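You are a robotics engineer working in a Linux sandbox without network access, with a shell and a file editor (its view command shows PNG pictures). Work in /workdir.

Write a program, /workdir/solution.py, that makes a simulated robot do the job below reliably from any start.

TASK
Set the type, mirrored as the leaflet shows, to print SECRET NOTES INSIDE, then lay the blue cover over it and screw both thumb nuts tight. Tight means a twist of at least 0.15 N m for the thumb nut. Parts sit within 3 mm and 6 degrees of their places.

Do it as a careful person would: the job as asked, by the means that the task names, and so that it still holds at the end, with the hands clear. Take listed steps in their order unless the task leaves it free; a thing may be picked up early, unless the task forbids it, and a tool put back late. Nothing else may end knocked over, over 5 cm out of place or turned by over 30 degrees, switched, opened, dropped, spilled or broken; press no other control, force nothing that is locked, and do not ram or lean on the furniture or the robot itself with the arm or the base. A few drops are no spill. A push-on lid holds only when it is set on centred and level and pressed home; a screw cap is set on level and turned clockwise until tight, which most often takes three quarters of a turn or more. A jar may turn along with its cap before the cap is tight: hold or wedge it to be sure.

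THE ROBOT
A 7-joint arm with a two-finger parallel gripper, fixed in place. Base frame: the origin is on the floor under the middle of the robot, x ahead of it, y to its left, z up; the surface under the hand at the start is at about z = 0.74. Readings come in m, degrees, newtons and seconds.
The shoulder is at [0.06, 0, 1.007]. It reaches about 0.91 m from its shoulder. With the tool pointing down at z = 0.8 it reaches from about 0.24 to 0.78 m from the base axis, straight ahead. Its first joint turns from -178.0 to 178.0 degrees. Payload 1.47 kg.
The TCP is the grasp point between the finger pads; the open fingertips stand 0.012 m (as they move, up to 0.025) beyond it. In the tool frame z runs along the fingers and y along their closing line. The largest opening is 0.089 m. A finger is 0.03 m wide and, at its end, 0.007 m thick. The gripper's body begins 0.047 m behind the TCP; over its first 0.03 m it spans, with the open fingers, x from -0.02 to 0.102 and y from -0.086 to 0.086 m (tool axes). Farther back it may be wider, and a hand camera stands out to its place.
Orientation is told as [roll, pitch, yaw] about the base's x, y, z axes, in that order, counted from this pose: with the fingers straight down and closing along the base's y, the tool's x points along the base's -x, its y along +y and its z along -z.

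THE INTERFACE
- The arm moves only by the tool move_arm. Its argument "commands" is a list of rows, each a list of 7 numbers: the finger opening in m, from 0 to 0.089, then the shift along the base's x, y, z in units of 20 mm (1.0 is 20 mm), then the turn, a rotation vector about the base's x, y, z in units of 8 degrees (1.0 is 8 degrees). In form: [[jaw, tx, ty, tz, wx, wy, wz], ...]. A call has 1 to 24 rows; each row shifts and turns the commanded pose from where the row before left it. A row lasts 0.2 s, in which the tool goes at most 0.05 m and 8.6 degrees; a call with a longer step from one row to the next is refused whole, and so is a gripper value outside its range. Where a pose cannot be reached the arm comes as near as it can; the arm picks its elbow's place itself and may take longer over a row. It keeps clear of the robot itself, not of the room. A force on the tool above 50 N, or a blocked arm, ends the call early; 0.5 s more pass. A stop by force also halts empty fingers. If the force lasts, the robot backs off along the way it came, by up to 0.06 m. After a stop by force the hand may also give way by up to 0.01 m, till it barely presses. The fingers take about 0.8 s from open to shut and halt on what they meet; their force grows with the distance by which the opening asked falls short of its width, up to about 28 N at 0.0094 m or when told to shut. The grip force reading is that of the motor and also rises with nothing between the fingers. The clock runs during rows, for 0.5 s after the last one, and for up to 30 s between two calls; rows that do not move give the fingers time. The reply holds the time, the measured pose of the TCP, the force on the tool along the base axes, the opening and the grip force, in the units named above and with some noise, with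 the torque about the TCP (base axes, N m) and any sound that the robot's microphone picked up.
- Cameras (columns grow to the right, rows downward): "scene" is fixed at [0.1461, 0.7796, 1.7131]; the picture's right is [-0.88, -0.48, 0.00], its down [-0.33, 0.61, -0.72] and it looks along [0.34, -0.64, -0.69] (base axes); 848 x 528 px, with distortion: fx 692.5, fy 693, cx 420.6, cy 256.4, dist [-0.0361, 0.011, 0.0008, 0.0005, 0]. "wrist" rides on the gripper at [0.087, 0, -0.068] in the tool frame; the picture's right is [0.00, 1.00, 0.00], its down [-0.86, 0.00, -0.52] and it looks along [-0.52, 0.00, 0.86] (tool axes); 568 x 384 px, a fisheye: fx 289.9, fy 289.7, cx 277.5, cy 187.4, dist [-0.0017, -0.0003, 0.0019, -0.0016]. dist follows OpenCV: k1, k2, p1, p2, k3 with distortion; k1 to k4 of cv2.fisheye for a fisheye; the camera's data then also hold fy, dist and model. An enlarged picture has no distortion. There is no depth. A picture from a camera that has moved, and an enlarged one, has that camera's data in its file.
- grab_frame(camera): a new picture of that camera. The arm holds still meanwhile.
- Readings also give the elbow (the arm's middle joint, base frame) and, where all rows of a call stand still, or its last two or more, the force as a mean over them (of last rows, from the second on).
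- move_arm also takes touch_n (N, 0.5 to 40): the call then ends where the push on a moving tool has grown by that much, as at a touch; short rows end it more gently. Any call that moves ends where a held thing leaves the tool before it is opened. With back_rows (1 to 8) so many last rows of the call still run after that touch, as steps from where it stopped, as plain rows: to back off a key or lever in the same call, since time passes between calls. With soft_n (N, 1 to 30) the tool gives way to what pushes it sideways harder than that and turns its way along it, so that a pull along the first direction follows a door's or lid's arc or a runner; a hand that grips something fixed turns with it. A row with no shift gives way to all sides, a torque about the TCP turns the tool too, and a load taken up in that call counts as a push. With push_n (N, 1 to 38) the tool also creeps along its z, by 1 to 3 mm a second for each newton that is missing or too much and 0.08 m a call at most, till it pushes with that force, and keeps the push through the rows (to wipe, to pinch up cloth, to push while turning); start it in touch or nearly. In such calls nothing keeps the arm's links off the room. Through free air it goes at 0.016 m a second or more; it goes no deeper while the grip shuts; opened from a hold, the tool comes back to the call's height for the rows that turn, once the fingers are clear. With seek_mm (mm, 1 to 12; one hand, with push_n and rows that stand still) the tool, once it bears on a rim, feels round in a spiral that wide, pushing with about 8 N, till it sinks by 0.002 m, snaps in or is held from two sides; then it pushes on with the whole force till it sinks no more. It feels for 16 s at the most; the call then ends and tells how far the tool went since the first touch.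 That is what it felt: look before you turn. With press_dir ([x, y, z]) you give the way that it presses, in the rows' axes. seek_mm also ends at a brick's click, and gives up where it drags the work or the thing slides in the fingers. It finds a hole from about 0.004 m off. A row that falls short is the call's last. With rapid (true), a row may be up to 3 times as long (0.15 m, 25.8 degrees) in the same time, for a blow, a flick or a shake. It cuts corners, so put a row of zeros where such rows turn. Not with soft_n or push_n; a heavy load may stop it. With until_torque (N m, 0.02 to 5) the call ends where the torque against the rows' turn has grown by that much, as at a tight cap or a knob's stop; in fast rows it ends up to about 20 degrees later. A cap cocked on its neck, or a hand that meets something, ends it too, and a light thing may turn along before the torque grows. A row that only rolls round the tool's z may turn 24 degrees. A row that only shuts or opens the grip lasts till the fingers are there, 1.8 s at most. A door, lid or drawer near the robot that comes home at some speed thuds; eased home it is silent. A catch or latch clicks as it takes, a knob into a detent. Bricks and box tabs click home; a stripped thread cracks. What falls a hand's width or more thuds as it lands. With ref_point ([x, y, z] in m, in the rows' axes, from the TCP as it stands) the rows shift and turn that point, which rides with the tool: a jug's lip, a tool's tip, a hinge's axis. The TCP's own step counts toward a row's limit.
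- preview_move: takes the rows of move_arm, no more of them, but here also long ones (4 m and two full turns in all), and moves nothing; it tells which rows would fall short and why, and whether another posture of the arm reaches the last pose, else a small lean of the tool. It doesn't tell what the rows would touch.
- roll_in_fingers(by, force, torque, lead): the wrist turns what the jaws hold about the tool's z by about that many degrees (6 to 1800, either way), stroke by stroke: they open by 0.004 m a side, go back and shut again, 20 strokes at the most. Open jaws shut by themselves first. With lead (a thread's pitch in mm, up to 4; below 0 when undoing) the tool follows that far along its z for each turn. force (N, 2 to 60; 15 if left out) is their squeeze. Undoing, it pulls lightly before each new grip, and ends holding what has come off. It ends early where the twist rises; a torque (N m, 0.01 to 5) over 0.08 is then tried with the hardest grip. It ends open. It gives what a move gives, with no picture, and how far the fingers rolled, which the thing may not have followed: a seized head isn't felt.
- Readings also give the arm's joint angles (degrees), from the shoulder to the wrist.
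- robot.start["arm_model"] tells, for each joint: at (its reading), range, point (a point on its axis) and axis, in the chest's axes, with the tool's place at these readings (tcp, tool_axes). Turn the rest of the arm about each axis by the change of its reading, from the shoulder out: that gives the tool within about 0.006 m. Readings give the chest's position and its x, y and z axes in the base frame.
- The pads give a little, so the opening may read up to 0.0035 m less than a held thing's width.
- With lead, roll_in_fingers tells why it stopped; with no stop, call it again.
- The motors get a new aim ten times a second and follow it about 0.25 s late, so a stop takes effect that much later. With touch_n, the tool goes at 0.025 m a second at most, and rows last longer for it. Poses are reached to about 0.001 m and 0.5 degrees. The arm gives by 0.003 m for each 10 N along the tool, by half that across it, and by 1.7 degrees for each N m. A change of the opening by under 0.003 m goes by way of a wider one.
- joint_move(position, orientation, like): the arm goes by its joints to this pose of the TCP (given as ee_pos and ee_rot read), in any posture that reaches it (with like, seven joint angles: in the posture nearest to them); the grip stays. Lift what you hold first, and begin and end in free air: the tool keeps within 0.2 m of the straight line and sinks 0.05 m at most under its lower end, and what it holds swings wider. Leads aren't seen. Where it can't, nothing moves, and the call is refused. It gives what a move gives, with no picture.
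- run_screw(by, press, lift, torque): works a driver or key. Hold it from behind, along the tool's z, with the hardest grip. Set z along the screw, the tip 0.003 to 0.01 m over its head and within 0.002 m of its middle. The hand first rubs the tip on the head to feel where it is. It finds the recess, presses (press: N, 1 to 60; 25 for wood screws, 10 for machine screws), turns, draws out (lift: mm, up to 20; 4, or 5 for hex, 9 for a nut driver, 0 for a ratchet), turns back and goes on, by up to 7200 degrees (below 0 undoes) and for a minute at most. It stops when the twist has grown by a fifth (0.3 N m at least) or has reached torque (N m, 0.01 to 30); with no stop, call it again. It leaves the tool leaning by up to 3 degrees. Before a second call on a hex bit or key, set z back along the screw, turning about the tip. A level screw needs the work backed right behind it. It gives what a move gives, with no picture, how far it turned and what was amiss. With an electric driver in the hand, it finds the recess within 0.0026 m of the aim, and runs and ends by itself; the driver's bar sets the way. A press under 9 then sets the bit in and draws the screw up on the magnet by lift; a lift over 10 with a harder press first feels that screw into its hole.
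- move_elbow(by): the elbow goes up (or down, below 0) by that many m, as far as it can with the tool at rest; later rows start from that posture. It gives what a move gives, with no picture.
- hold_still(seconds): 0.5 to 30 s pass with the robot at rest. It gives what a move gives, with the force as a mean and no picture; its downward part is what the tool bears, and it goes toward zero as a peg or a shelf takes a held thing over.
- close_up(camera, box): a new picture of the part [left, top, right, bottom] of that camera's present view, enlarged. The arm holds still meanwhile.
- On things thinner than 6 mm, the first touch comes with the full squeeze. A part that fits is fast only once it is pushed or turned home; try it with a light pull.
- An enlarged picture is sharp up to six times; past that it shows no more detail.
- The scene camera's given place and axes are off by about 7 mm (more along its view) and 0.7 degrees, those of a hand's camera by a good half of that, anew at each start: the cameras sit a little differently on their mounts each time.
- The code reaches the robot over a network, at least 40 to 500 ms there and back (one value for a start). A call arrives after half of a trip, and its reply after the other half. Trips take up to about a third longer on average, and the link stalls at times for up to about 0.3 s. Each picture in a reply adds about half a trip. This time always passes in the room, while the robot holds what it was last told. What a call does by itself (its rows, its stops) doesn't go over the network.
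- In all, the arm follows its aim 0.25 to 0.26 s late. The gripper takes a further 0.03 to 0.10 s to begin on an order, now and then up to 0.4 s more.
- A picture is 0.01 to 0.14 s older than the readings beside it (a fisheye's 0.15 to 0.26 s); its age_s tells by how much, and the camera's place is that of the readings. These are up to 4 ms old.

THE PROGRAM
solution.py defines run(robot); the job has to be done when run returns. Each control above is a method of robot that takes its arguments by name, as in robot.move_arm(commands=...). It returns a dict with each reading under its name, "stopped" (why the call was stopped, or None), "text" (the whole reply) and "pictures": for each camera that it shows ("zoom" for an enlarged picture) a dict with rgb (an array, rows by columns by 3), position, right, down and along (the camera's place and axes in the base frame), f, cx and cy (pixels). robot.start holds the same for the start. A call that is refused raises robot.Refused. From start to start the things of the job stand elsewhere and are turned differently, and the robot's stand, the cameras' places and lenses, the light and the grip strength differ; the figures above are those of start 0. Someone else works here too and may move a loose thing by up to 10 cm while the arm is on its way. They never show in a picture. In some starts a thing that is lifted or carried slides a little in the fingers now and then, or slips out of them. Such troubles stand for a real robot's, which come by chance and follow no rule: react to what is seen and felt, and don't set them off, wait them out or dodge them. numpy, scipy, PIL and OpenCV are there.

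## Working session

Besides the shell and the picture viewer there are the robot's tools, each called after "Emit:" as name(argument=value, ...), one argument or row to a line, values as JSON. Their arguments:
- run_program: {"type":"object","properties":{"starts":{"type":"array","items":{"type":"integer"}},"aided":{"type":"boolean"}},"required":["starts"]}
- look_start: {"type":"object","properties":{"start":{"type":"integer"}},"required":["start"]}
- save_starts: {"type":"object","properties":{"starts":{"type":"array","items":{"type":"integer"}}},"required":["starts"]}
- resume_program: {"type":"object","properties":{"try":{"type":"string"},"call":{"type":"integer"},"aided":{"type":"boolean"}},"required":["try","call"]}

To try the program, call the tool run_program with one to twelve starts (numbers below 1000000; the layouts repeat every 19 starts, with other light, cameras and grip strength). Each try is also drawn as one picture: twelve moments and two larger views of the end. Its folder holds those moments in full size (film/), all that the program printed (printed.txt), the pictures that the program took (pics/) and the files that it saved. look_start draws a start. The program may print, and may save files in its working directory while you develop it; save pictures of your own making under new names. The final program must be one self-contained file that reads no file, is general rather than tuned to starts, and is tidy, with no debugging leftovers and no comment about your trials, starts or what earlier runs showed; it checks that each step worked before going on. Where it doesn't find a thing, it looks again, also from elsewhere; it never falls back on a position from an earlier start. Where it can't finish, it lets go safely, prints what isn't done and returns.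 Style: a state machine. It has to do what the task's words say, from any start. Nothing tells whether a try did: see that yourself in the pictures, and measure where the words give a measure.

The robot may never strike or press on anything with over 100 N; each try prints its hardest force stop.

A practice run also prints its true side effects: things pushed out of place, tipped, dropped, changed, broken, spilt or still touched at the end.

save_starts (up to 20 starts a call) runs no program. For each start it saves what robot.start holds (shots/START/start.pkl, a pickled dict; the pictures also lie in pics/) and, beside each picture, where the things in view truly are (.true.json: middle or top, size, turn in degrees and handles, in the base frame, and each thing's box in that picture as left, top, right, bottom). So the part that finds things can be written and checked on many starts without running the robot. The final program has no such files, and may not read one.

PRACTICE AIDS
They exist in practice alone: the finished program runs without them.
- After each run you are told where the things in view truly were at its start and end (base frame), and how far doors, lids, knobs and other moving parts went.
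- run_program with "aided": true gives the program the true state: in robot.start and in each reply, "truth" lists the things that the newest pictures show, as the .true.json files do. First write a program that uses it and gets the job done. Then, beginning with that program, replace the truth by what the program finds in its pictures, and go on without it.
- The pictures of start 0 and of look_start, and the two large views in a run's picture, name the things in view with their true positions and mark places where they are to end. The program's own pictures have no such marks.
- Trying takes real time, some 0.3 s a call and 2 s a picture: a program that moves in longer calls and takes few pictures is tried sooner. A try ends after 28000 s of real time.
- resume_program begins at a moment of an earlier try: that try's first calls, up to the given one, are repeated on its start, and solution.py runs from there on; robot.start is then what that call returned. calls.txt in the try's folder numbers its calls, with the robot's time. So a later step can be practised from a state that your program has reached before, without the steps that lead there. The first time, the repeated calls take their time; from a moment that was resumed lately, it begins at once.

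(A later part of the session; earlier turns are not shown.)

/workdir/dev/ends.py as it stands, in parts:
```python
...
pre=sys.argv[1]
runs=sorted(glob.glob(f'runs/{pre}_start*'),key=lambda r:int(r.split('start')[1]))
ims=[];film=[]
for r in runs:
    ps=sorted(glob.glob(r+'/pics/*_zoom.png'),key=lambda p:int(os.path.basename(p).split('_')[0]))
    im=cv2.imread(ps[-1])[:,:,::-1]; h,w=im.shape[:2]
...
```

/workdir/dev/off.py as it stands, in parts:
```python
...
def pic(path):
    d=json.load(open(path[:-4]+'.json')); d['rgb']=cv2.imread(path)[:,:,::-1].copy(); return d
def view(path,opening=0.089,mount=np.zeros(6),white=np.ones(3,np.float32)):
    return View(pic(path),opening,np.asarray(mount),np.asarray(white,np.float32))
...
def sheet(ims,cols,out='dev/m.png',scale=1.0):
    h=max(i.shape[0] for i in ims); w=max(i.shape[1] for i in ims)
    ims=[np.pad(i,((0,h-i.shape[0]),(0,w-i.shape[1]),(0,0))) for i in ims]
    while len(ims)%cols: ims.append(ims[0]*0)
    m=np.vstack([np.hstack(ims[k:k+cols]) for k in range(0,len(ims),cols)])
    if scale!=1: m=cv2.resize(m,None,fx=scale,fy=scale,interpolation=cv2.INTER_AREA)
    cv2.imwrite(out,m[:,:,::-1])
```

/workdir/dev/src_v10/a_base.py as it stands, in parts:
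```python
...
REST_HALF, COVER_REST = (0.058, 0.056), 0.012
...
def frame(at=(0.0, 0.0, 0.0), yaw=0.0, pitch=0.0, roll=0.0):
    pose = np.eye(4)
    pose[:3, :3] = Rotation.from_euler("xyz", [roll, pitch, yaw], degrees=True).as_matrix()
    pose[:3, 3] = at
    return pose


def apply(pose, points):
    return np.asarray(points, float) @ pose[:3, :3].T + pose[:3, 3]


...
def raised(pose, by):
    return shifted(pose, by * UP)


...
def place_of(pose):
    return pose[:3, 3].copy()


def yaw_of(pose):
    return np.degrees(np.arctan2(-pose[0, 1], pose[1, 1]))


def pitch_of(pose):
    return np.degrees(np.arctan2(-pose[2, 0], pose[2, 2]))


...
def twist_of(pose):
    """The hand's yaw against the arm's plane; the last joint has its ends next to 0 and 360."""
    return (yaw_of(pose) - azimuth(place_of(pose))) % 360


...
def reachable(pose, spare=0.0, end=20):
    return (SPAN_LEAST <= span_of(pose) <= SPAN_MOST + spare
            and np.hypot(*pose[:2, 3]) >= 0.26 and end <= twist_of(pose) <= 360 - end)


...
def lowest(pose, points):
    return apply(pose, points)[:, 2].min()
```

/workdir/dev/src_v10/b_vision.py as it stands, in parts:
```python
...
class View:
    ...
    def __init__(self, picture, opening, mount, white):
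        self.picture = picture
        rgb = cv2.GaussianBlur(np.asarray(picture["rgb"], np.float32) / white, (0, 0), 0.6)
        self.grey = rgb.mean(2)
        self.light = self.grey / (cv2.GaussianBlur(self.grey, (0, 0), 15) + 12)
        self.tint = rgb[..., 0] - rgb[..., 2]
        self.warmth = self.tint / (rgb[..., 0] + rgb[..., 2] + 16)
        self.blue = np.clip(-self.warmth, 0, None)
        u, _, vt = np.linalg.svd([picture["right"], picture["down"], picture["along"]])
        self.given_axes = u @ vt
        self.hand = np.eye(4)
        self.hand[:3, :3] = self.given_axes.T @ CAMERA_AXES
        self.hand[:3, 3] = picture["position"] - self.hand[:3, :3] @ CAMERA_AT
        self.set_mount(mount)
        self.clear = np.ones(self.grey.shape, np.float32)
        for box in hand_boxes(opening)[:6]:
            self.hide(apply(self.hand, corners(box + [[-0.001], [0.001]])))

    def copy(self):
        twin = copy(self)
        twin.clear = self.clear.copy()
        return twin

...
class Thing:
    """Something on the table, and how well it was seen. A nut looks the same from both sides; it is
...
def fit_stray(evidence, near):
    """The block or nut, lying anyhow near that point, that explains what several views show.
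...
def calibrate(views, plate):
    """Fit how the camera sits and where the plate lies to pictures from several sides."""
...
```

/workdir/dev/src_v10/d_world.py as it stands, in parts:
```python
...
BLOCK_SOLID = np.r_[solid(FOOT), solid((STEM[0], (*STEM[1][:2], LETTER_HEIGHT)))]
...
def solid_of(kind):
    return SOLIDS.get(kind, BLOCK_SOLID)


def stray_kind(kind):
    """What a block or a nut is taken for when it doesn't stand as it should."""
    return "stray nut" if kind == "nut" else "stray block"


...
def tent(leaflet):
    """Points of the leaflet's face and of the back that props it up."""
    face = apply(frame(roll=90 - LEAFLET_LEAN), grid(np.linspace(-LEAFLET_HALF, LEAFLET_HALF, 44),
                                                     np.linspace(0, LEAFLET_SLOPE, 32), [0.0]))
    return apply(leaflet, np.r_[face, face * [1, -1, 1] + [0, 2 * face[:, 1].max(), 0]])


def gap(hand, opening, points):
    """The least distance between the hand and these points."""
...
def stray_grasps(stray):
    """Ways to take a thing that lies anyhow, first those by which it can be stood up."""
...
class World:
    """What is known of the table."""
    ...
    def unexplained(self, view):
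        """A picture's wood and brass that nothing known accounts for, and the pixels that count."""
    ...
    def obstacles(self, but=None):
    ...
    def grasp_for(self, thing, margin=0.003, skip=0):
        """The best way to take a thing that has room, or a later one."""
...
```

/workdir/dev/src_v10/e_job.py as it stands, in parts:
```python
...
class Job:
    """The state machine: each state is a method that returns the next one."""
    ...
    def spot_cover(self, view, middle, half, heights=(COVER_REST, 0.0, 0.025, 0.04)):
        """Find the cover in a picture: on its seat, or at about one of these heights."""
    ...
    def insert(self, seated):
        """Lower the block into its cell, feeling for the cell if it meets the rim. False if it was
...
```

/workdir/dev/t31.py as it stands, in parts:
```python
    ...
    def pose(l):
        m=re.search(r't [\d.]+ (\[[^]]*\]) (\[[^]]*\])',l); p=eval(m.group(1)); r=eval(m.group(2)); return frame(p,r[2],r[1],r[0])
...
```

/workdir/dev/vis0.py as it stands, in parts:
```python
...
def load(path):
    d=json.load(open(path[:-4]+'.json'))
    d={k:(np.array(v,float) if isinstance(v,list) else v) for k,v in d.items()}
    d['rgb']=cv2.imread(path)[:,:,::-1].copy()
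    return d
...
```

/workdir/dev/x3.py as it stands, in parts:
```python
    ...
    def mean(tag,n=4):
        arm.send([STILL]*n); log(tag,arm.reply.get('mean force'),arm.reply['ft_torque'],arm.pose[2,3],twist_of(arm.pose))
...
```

View /workdir/dev/m.png

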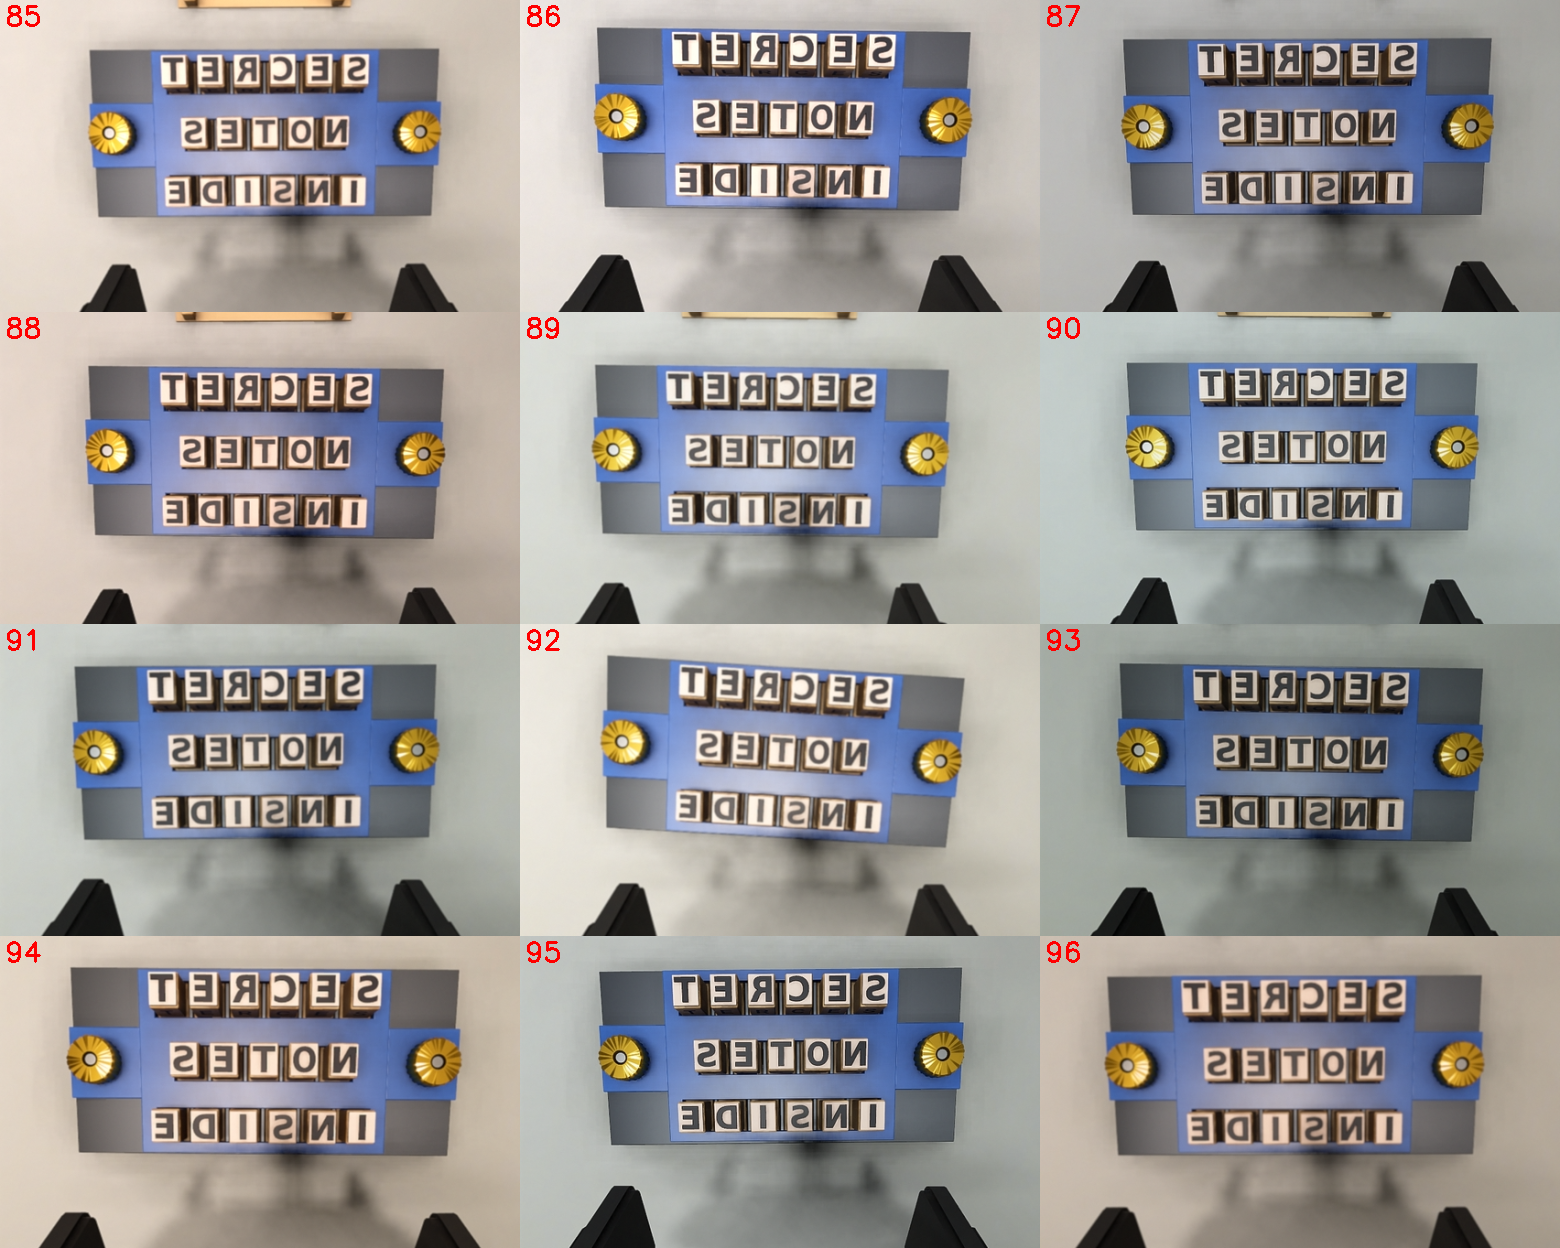

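View /workdir/dev/m2.png

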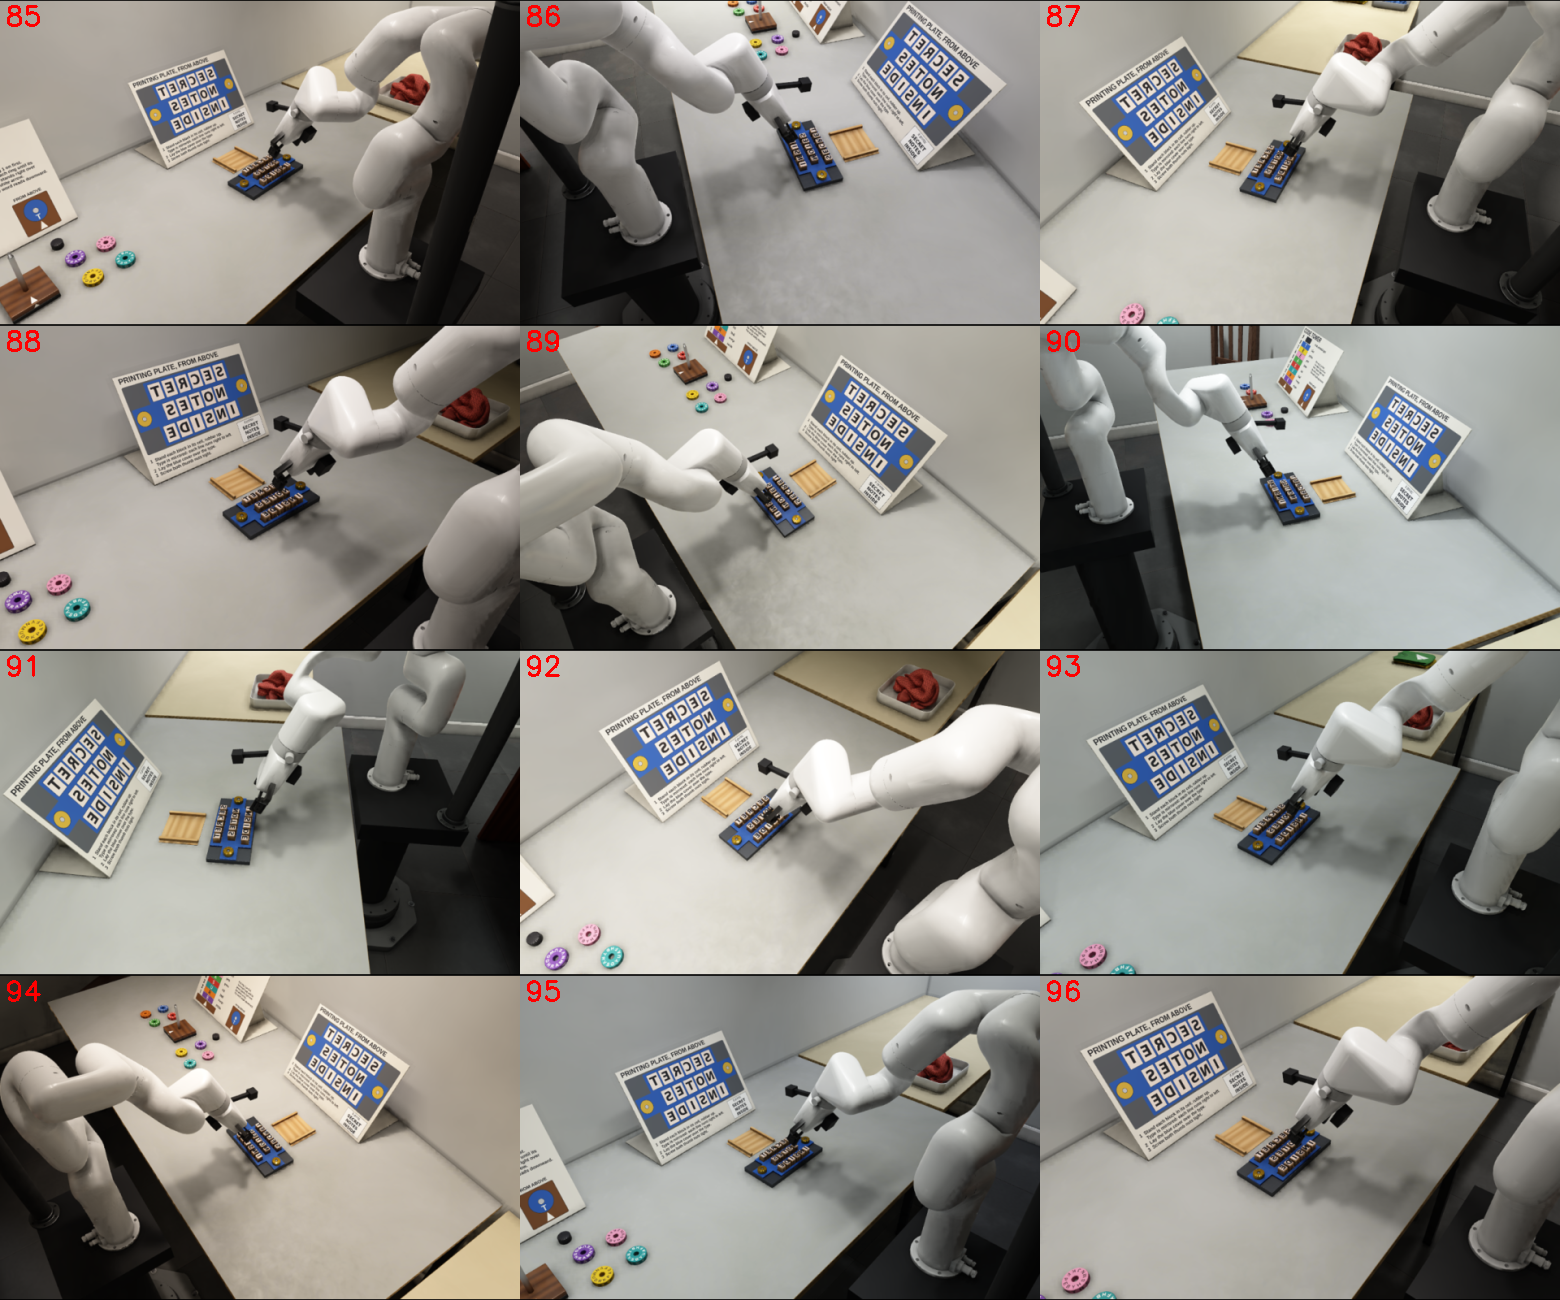

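```bash
cd /workdir && cat > dev/events.py <<'EOF'
import sys; sys.path.insert(0,'dev')
from off import *
pre=sys.argv[1]
runs=sorted(glob.glob(f'runs/{pre}_start*'),key=lambda r:int(r.split('start')[1]))
ims=[]
for r in runs:
    ps=sorted(glob.glob(r+'/pics/*_zoom.png'),key=lambda p:int(os.path.basename(p).split('_')[0]))
    js=[json.load(open(p[:-4]+'.json')) for p in ps]
    z=np.array([j['position'][2]-0.74 for j in js]); f=np.array([j['f'] for j in js])
    first=next(i for i in range(8,len(z)) if z[i]<0.2 and z[i-1]>0.3 and z[i-2]>0.3)
    ev=[i for i in range(first,len(z)) if z[i]>0.3 and z[i-1]<0.3]
    print(r,[(os.path.basename(ps[i])[:-9],round(z[i-1],3),round(f[i-1])) for i in ev])
    for i in ev:
        for k in (i-1,i,i+2):
            im=cv2.resize(cv2.imread(ps[k])[:,:,::-1],(300,300),interpolation=cv2.INTER_AREA).copy()
            cv2.putText(im,r.split('start')[1]+':'+os.path.basename(ps[k])[:-9],(5,20),0,0.7,(255,0,0),2); ims.append(im)
sheet(ims,6,'dev/m.png')
EOF
python3 dev/events.py 049
```

```text
runs/049_start85 [('386', np.float64(0.172), 971), ('705', np.float64(0.161), 972)]
runs/049_start86 [('103', np.float64(0.172), 972)]
runs/049_start87 []
runs/049_start88 [('205', np.float64(0.169), 973), ('513', np.float64(0.165), 656), ('573', np.float64(0.223), 668), ('665', np.float64(0.22), 654), ('675', np.float64(0.299), 447), ('686', np.float64(0.297), 446), ('735', np.float64(0.222), 1715)]
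runs/049_start89 []
runs/049_start90 [('710', np.float64(0.16), 975)]
runs/049_start91 []
runs/049_start92 []
runs/049_start93 []
runs/049_start94 []
runs/049_start95 []
runs/049_start96 [('504', np.float64(0.17), 973), ('534', np.float64(0.22), 1715), ('726', np.float64(0.16), 974)]
```

View /workdir/dev/m.png

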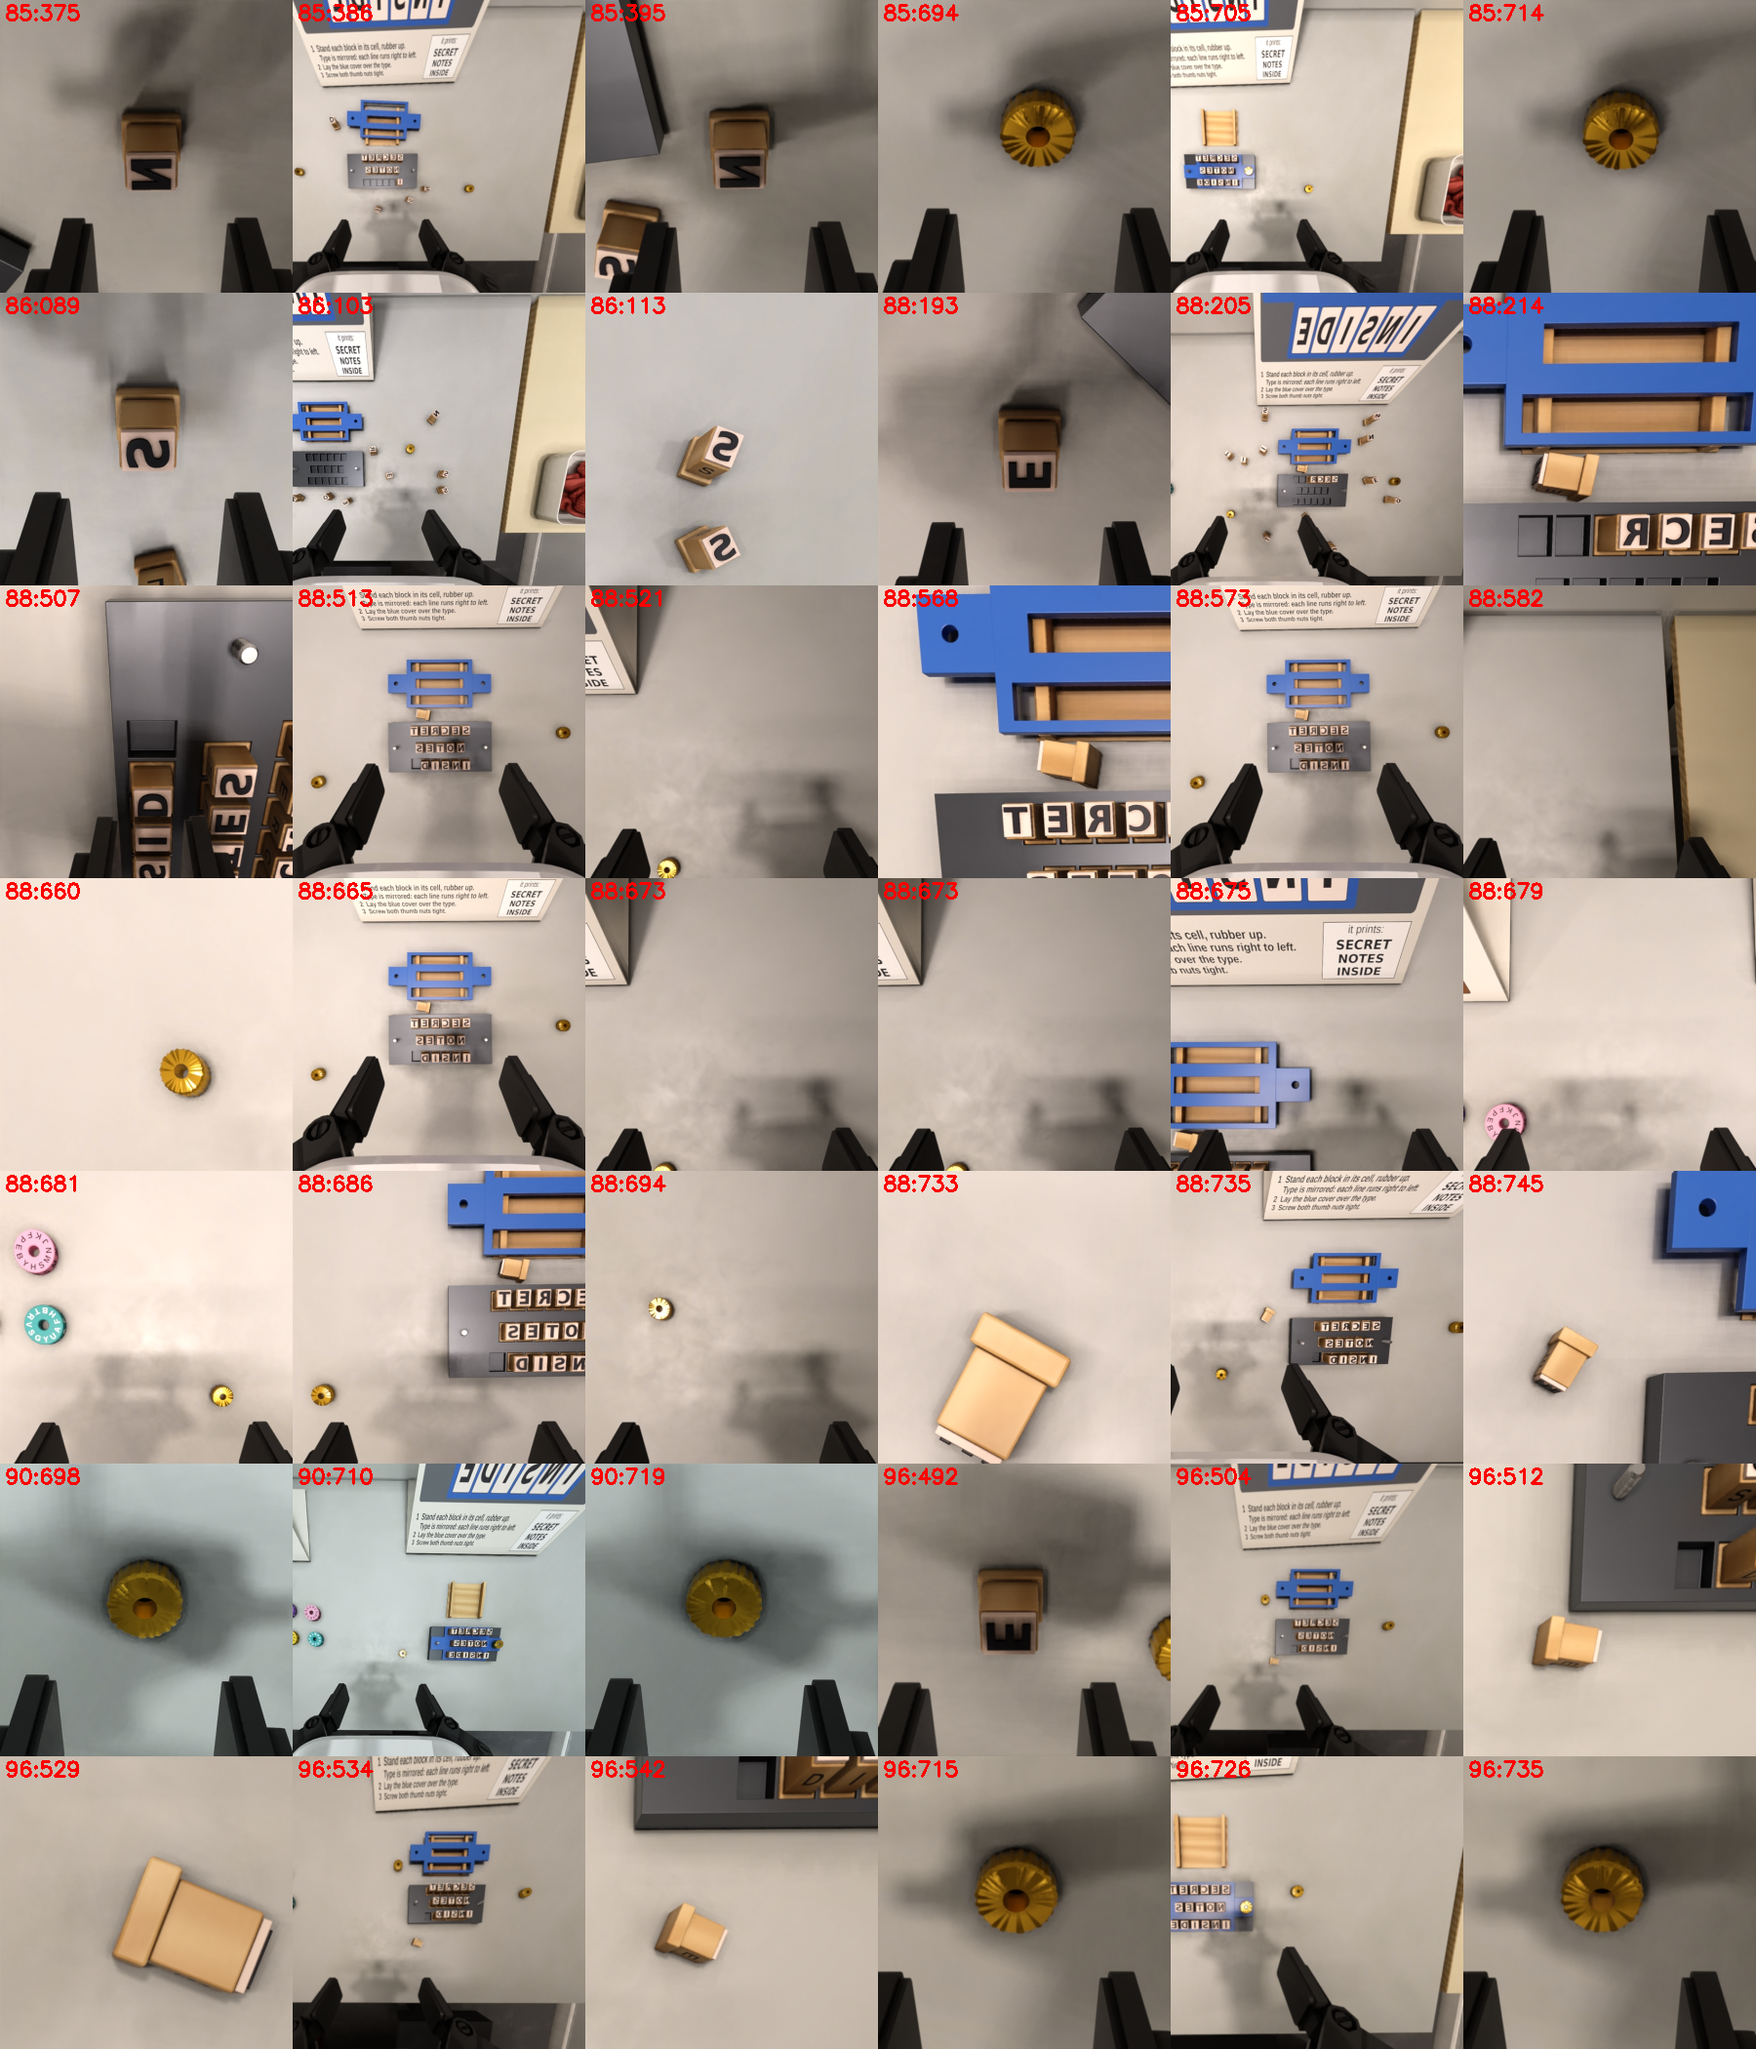

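```bash
cd /workdir && grep -n "^def \|^class " src/b_vision.py && sed -n '/^def find_blobs/,$p' src/b_vision.py && sed -n '/^def find_rest/,/^def [a-z_]*(/p' src/b_vision.py && python3 - <<'EOF'
import glob,os,json
ps=sorted(glob.glob('runs/049_start88/pics/*.json'),key=lambda p:int(os.path.basename(p).split('_')[0]))
print(' '.join(f"{os.path.basename(p)[:-5]}:{json.load(open(p))['f']:.0f}:{json.load(open(p))['position'][0]:.2f},{json.load(open(p))['position'][1]:.2f},{json.load(open(p))['position'][2]-.74:.2f}" for p in ps if 'true' not in p and ((n:=int(os.path.basename(p).split('_')[0]))<45 or 200<n<225 or 550<n<575 or 610<n<665 or 700<n<740) and ('zoom' in p or n<12)))
EOF
```

```text
3:def pixels(lens, rays):
15:class View:
86:def read(channel, uv):
92:def sides(half, z, middle=(0.0, 0.0), spacing=0.005):
106:def facing(view, pose, edges):
112:def inward(edges):
116:def lowered_walls(view, pose, edges, thickness):
128:def plate_edges(view, pose):
137:def cover_rim():
145:def cover_edges(view, pose):
149:def nut_edges(view, pose):
154:def trace(view, channel, pose, edges, reach, contrast):
175:def misfit(view, pose, found):
180:def nudged(pose, change, freedoms):
190:def fit_edges(view, channel, pose, edges_of, freedoms, reaches, contrast=0.02, slack=0.0003):
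204:def search(view, channel, edges, z, middle, half, yaws, step=0.002):
226:def find_plate(view, table, middle, half, yaw=-90.0, spread=90):
231:def plate_support(view, pose):
241:def fit_plate(view, near):
256:def find_cover(view, z, middle, half):
260:def find_rest(view, cover, table):
272:def find_leaflet(view, table):
302:def glyph(letter, blur):
310:def unit(values):
322:def ink_at(letter, points, blur=3):
327:def blot_shapes():
339:def letter_misfit(view, letter, pose):
358:def likeness_of(rest):
362:def fit_letter(view, letter, pose):
376:class Thing:
385:def block_corners(pose):
389:def is_wooden(view, pose):
398:def read_letter(view, blot, centre, table):
414:def find_blocks(view, table):
442:def nut_corners(pose):
446:def find_nuts(view, z):
467:def stud_depth(view, near):
487:def fit_held_block(view, letter, expected):
521:def find_blobs(view, warm, z):
537:def inside(view, points, uv):
545:def warm_shape(view, kind, pose, uv, blur):
553:def fit_stray(evidence, near):
595:def jacobian(function, x, step=0.05):
600:def calibrate(views, plate):
def find_blobs(view, warm, z):
    """The middles of the patches of wood or brass that could be a block or a nut."""
    chart, clear, points = view.chart(warm, *view.footprint(z), 0.001)
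    patches = cv2.morphologyEx(np.uint8((chart > 0.5) & clear), cv2.MORPH_OPEN, np.ones((5, 5)))
    _, _, stats, centres = cv2.connectedComponentsWithStats(patches)
    return [points[int(row), int(column)] for (column, row), area in zip(centres[1:], stats[1:, 4])
            if 70 < area < 2500]


STRAY_PARTS = {"stray block": (corners(FOOT), corners(STEM)),
               "stray nut": (nut_corners(np.eye(4)),)}
RUBBER_CORNERS = corners((RUBBER[0], (*RUBBER[1][:2], LETTER_HEIGHT)))
ATTITUDES = [(heading, lean, spin) for lean in (0, 25, 55, 94, 135, 180)
             for heading in range(0, 360, 24 if lean % 180 else 360) for spin in range(0, 180, 30)]


def inside(view, points, uv):
    """How many pixels deep these pixels lie in the silhouette of a convex thing."""
    hull = cv2.convexHull(np.float32(view.project(points)))[:, 0]
    normals = (np.roll(hull, -1, 0) - hull)[:, ::-1] * [-1, 1]
    normals /= np.linalg.norm(normals, axis=1, keepdims=True) + 1e-9
    return (uv @ normals.T - (hull * normals).sum(1)).min(1)


def warm_shape(view, kind, pose, uv, blur):
    """How far these pixels would show the wood or brass of a thing in that pose, from 0 to 1."""
    depth = np.max([inside(view, apply(pose, part), uv) for part in STRAY_PARTS[kind]], 0)
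    if kind == "stray block" and apply(inverse(pose), view.eye)[2] > STEM[1][2]:
        depth = np.minimum(depth, -inside(view, apply(pose, RUBBER_CORNERS), uv))
    return expit(depth / (blur * view.scale(place_of(pose))))


def fit_stray(evidence, near):
    """The block or nut, lying anyhow near that point, that explains what several views show.
    Each piece of evidence is a view, its unexplained warm pixels and the pixels that count."""
    disc = grid(*[np.arange(-0.03, 0.0301, 0.0013)] * 2)
    disc = disc[np.linalg.norm(disc, axis=1) < 0.03]
    for _ in range(3):
        seen = []
        for view, warm, counts in evidence:
            uv = view.project(near) + disc * view.scale(near)
            uv = uv[read(np.float32(counts), uv) > 0.99]
            seen.append((view, uv, read(warm, uv)))
        middles = [(view, warm @ uv / warm.sum()) for view, uv, warm in seen if warm.sum() > 25]
        if len(middles) < 2:
            return None
        near = least_squares(lambda point: np.concatenate(
            [*(view.project(point) - uv for view, uv in middles), 50 * (point - near)]), near).x
    warm = np.concatenate([part for _, _, part in seen])

    def shape(kind, pose, blur):
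        return np.concatenate([warm_shape(view, kind, pose, uv, blur) for view, uv, _ in seen])

    def refine(kind, pose):
        for blur in (0.0012, 0.0004):
            def rest(x):
                return shape(kind, nudged(pose, x, FREE), blur) - warm

            change = least_squares(rest, np.zeros(6), lambda x: jacobian(rest, x),
                                   x_scale=(1, 1, 1, 4, 4, 4), ftol=1e-3, max_nfev=20).x
            pose = nudged(pose, change, FREE)
        model = shape(kind, pose, 0.0002)
        return Thing(kind, pose, 2 * (model @ warm) / (model @ model + warm @ warm))

    fits = []
    for kind, height, count in (("stray block", 0.013, 8), ("stray nut", NUT_HEIGHT / 2, 2)):
        poses = [frame(near, heading, lean) @ frame((0, 0, -height), spin)
                 for heading, lean, spin in ATTITUDES if kind == "stray block" or not spin]
        poses.sort(key=lambda pose: np.linalg.norm(shape(kind, pose, 0.0012) - warm))
        fits += [refine(kind, pose) for pose in poses[:count]]
    log("stray fits", [(f.kind[6], round(float(f.score), 3), round(lean_of(f.pose))) for f in fits])  #DBG
    return max(fits, key=lambda fit: fit.score)


def jacobian(function, x, step=0.05):
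    at = function(x)
    return np.transpose([(function(x + step * change) - at) / step for change in np.eye(len(x))])


def calibrate(views, plate):
    """Fit how the camera sits and where the plate lies to pictures from several sides."""
    def matches(depth):
        for view in views:
            view.set_mount(np.r_[0, 0, depth, 0, 0, 0])
        return [find_plate(view, plate[2, 3], place_of(plate), 0.16, yaw_of(plate), 8)
                for view in views]

    depth = max(np.arange(-0.03, 0.031, 0.004),
                key=lambda depth: sum(score for _, score in matches(depth)))
    found = [fit_edges(view, view.light, pose, plate_edges, FREE, (0.004, 0.003, 0.002))[2]
             for view, (pose, _) in zip(views, matches(depth))]
    log("depth", depth)  #DBG

    def residuals(x):
        for view in views:
            view.set_mount(x[:6] / 1000)
        pose = nudged(plate, x[6:], (0, 1, 2, 5))
        return np.concatenate([misfit(view, pose, edges) for view, edges in zip(views, found)])

    x = np.r_[0, 0, 1000 * depth, np.zeros(7)]
    for scale, reach in ((5.0, 0.003), (1.0, 0.002), (0.4, 0.0015), (0.4, 0.0015)):
        x = least_squares(lambda x: np.r_[residuals(x), 0.02 * x], x,
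                          loss="cauchy", f_scale=scale).x
        residuals(x)
        pose = nudged(plate, x[6:], (0, 1, 2, 5))
        found = [trace(view, view.light, pose, plate_edges(view, pose), reach, 0.02)
                 for view in views]
    shares = [(abs(misfit(view, pose, edges)) < 0.7).sum() / max(edges[3], 60)
              for view, edges in zip(views, found)]
    log("calibration", x.round(2), np.round(shares, 2), [e[3] for e in found], place_of(pose).round(5), yaw_of(pose))  #DBG
    return x[:6] / 1000, pose, min(shares)


def find_rest(view, cover, table):
    """The top of the wooden rest, which shows through the cover's slots and beside it."""
    step = 0.002
    line = np.arange(-80, 81) * step
    spots = apply(level(cover, table + COVER_REST - 0.004), grid(line, line, [0.0]))
    warmth = view.sample(view.warmth, spots)
    votes = view.sees(spots) * (1.0 * (warmth > 0.12) - 0.5 * (abs(warmth) < 0.08))
    box = [2 * round(half / step) + 1 for half in REST_HALF[::-1]]
    score = cv2.GaussianBlur(cv2.blur(votes.reshape(len(line), -1), box), (0, 0), 3)
    return frame(spots[score.argmax()] + 0.004 * UP, yaw_of(cover))


def find_leaflet(view, table):
000_wrist:290:0.40,-0.03,0.31 000_scene:692:-0.03,0.53,0.71 004_wrist:290:0.52,0.05,0.44 007_wrist:290:0.50,0.05,0.46 011_zoom:383:0.56,-0.13,0.24 014_zoom:383:0.56,-0.09,0.15 018_zoom:383:0.56,0.08,0.25 022_zoom:383:0.60,-0.02,0.26 025_zoom:383:0.56,-0.12,0.24 029_zoom:383:0.56,0.08,0.24 032_zoom:383:0.56,0.04,0.15 038_zoom:299:0.61,-0.02,0.36 043_zoom:453:0.71,-0.40,0.33 205_zoom:183:0.59,0.15,0.33 210_zoom:299:0.49,-0.02,0.33 214_zoom:674:0.59,0.10,0.22 216_zoom:940:0.69,0.01,0.22 218_zoom:652:0.59,-0.08,0.22 221_zoom:969:0.64,-0.29,0.17 552_zoom:446:0.40,-0.15,0.33 556_zoom:446:0.40,0.10,0.33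 560_zoom:446:0.40,0.35,0.33 564_zoom:660:0.58,0.10,0.22 566_zoom:944:0.68,0.01,0.22 568_zoom:668:0.58,-0.08,0.22 573_zoom:299:0.60,-0.02,0.36 611_zoom:446:0.49,-0.27,0.32 615_zoom:446:0.49,-0.02,0.32 619_zoom:446:0.49,0.23,0.32 623_zoom:446:0.49,0.48,0.31 628_zoom:446:0.36,0.48,0.32 632_zoom:446:0.36,0.23,0.31 636_zoom:446:0.36,-0.02,0.32 640_zoom:446:0.36,-0.27,0.32 644_zoom:446:0.36,-0.52,0.32 649_zoom:669:0.58,0.10,0.22 651_zoom:943:0.68,0.02,0.22 653_zoom:658:0.58,-0.08,0.22 656_zoom:664:0.43,0.34,0.22 658_zoom:943:0.54,0.25,0.22 660_zoom:654:0.43,0.16,0.22 704_zoom:446:0.40,-0.15,0.30 708_zoom:446:0.40,0.10,0.30 712_zoom:446:0.40,0.35,0.30 716_zoom:671:0.59,0.10,0.22 718_zoom:944:0.68,0.01,0.22 720_zoom:651:0.58,-0.08,0.22 733_zoom:1715:0.62,0.14,0.22 735_zoom:265:0.62,0.24,0.33
```

```bash
cd /workdir && cat > dev/s88.py <<'EOF'
import sys; sys.path.insert(0,'dev')
from off import *
R='runs/049_start88/pics/'
rgb=np.float32(pic(R+'004_wrist.png')['rgb'][180:300,120:450]).reshape(-1,3)+1
white=np.median(rgb/rgb.mean(1,keepdims=True),axis=0)
vs=[view(R+f'{n:03d}_zoom.png',white=white) for n in (11,14,18,22,25,29,32)]
mount,plate,share=calibrate(vs,frame((0.567,-0.021,0.74),-90.5))
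V=lambda n:view(R+f'{n:03d}_zoom.png',0.0885,mount,white)
j=Job.__new__(Job); w=j.world=World(); w.plate=plate; w.table=plate[2,3]
x,y,_=place_of(plate)
j.spot_cover(V(38),(x+.08,y),0.35)
for ns,cells in (((214,216,218),4),((564,566,568),16),((649,651,653),16),((716,718,720),16)):
    w.set_cells=list(range(cells))
    views=[V(n) for n in ns]
    s=fit_stray([(v,*w.unexplained(v)) for v in views],np.array([0.637,0.012,0.755]))
    print(ns,s.kind,s.score,place_of(s.pose).round(4),s.pose[:3,2].round(2))
    for m in (0.003,0.0005):
        g=w.grasp_for(s,m); print('   ',m,g and (place_of(g.hand).round(4),round(yaw_of(g.hand)),round(pitch_of(g.hand)),g.opening,g.width))
    ob=w.obstacles()
    gs=sorted(((min(gap(raised(g.hand,by),g.opening,ob) for by in (0,.02)),g) for g in stray_grasps(s)),key=lambda e:-e[0])[:6]
    for d,g in gs: print('      ',round(d*1000,1),round(yaw_of(g.hand)),'twist',round(twist_of(g.hand)),round(pitch_of(g.hand)),round(g.opening,4),reachable(g.hand))
EOF
python3 dev/s88.py 2>&1 | cut -c1-200
```

```text
depth -0.002
calibration [-0.81, -2.32, -1.89, -7.92, 3.36, -4.87, -0.3, 2.31, 0.42, 0.53] [0.88, 1.0, 0.97, 0.71, 0.88, 1.0, 1.0] [np.int64(211), np.int64(229), np.int64(202), np.int64(160), np.int64(206), np.int
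cover [0.7116, -0.021, 0.7505] -89.923 0.1527 0.8682 296
cover [0.7116, -0.021, 0.7505] -89.923 0.1527 0.8682 296
cover [0.7116, -0.021, 0.7505] -89.923 0.1527 0.8682 296
cover [0.7116, -0.0211, 0.7504] -89.8882 0.2752 0.8615 296
rest [0.7136, -0.021, 0.7524]
Traceback (most recent call last):
  File "/workdir/dev/s88.py", line 15, in <module>
    s=fit_stray([(v,*w.unexplained(v)) for v in views],np.array([0.637,0.012,0.755]))
                     ~~~~~~~~~~~~~^^^
  File "<string>", line 1246, in unexplained
  File "<string>", line 1246, in <genexpr>
  File "<string>", line 286, in silhouette
cv2.error: OpenCV(4.12.0) /io/opencv/modules/imgproc/src/drawing.cpp:2404: error: (-215:Assertion failed) points.checkVector(2, CV_32S) >= 0 in function 'fillConvexPoly'
```

```bash
cd /workdir && sed -i "s|^x,y,_=place_of(plate)|x,y,_=place_of(plate); w.leaflet=tent(find_leaflet(view(R+'004_wrist.png',0.089,mount,white),w.table))|" dev/s88.py && python3 dev/s88.py 2>&1 | cut -c1-200 | tail -42
```

```text
cover [0.7116, -0.0211, 0.7504] -89.8882 0.2752 0.8615 296
rest [0.7136, -0.021, 0.7524]
stray fits [('b', 0.982, 88), ('b', 0.945, 176), ('b', 0.983, 89), ('b', 0.932, 142), ('b', 0.983, 89), ('b', 0.878, 95), ('b', 0.946, 174), ('b', 0.99, 92), ('n', 0.92, 88), ('n', 0.92, 92)]
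(214, 216, 218) stray block 0.9902760522545225 [0.6393 0.0014 0.7492] [ 0.19  0.98 -0.04]
    0.003 None
    0.0005 None
       0.7 169 twist 167 0 0.0475 True
       0.7 -11 twist 347 0 0.0475 False
       0.1 169 twist 167 -25 0.0386 True
       0.1 -11 twist 347 25 0.0386 False
       0.0 -101 twist 257 -15 0.0394 True
       0.0 -101 twist 256 -25 0.039 True
stray fits [('b', 0.984, 88), ('b', 0.946, 176), ('b', 0.984, 88), ('b', 0.945, 175), ('b', 0.93, 141), ('b', 0.872, 92), ('b', 0.992, 91), ('b', 0.984, 88), ('n', 0.922, 89), ('n', 0.922, 91)]
(564, 566, 568) stray block 0.9920641766264447 [0.6396 0.0014 0.7485] [ 0.19  0.98 -0.02]
    0.003 None
    0.0005 None
       0.5 -11 twist 347 40 0.0385 False
       0.1 -11 twist 347 0 0.0475 False
       0.1 169 twist 167 0 0.0475 True
       0.0 -101 twist 257 -15 0.0395 True
       0.0 -101 twist 256 -25 0.0392 True
       0.0 -101 twist 256 -15 0.0361 True
stray fits [('b', 0.984, 86), ('b', 0.945, 176), ('b', 0.974, 96), ('b', 0.945, 176), ('b', 0.931, 142), ('b', 0.873, 90), ('b', 0.974, 97), ('b', 0.992, 90), ('n', 0.924, 89), ('n', 0.924, 91)]
(649, 651, 653) stray block 0.9924316962989378 [0.6396 0.0013 0.7485] [ 0.19  0.98 -0.01]
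    0.003 None
    0.0005 None
       0.4 -11 twist 347 40 0.0384 False
       0.2 169 twist 167 0 0.0474 True
       0.2 -11 twist 347 0 0.0474 False
       0.0 -101 twist 257 -15 0.0394 True
       0.0 -101 twist 256 -25 0.039 True
       0.0 -101 twist 256 -15 0.0361 True
stray fits [('b', 0.984, 86), ('b', 0.945, 178), ('b', 0.984, 88), ('b', 0.946, 177), ('b', 0.877, 95), ('b', 0.931, 142), ('b', 0.984, 88), ('b', 0.992, 91), ('n', 0.923, 89), ('n', 0.923, 91)]
(716, 718, 720) stray block 0.9918833805421751 [0.6397 0.0013 0.7485] [ 0.19  0.98 -0.01]
    0.003 None
    0.0005 None
       0.6 -11 twist 347 40 0.0385 False
       0.1 -11 twist 347 0 0.0474 False
       0.1 169 twist 167 0 0.0474 True
       0.0 -101 twist 257 -15 0.0394 True
       0.0 -101 twist 256 -25 0.039 True
       0.0 -101 twist 256 -15 0.0361 True
```

```bash
cd /workdir && nproc && cat > dev/mc.py <<'EOF'
import os; os.environ['OMP_NUM_THREADS']=os.environ['OPENBLAS_NUM_THREADS']='1'
import sys; sys.path.insert(0,'dev')
from off import *
from multiprocessing import Pool
def case(seed):
    rng=np.random.default_rng(seed)
    w=World(); w.plate=frame((rng.uniform(.52,.57),rng.uniform(-.12,.2),0.74),-90)
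    w.rest=w.plate@frame((rng.uniform(-.01,.01),rng.uniform(.143,.152),COVER_REST),rng.uniform(-4,4))
    w.leaflet=tent(frame((w.plate[0,3]+0.29,w.plate[1,3],0.74),-90))
    kind=('side','side','stand','nut')[seed%4]
    where=('gap','gap','near')[seed//4%3]
    w.covered=kind=='nut'
    w.set_cells=list(range(17 if w.covered else rng.choice([6,11,16])))
    if not w.covered: w.things=[Thing('cover',w.rest)]
    ob=cKDTree(w.obstacles()[:,:2])
    for _ in range(10000):
        at=(rng.uniform(-.08,.08),rng.uniform(.06,.09),0) if where=='gap' else (rng.uniform(-.145,.145),rng.uniform(-.085,.16),0)
        base=w.plate@frame(at,rng.uniform(0,360))
        if kind=='side':
            pose=base@frame(pitch=93)@frame((0,0,-.015),90*rng.integers(2)); pose=raised(pose,.74-lowest(pose,BLOCK_SOLID)); t=Thing('stray block',pose)
        else: t=Thing('E' if kind=='stand' else 'nut',base)
        if ob.query(apply(t.pose,solid_of(t.kind))[:,:2])[0].min()>0.002: break
    w.things.append(t); t0=time.time()
    for k in dict.fromkeys([t.kind,stray_kind(t.kind)]):
        t.kind=k
        for m in (0.003,0.0005):
            g=w.grasp_for(t,m)
            if g: return kind,where,m,seed,time.time()-t0
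    return kind,where,None,seed,time.time()-t0
if __name__=='__main__':
    with Pool(os.cpu_count()) as p: res=p.map(case,range(int(sys.argv[1])))
    c=Counter(r[:3] for r in res)
    for k in sorted(c,key=str): print(k,c[k])
    print([r[3] for r in res if r[2] is None], 'max time',max(r[4] for r in res))
EOF
time python3 dev/mc.py 240
```

```text
2
('nut', 'gap', 0.0005) 27
('nut', 'gap', 0.003) 13
('nut', 'near', 0.0005) 2
('nut', 'near', 0.003) 18
('side', 'gap', 0.0005) 22
('side', 'gap', 0.003) 53
('side', 'gap', None) 5
('side', 'near', 0.003) 40
('stand', 'gap', 0.003) 40
('stand', 'near', 0.003) 20
[28, 100, 137, 161, 233] max time 16.623101472854614
real	2m32.045s
user	3m47.803s
sys	0m54.934s
```

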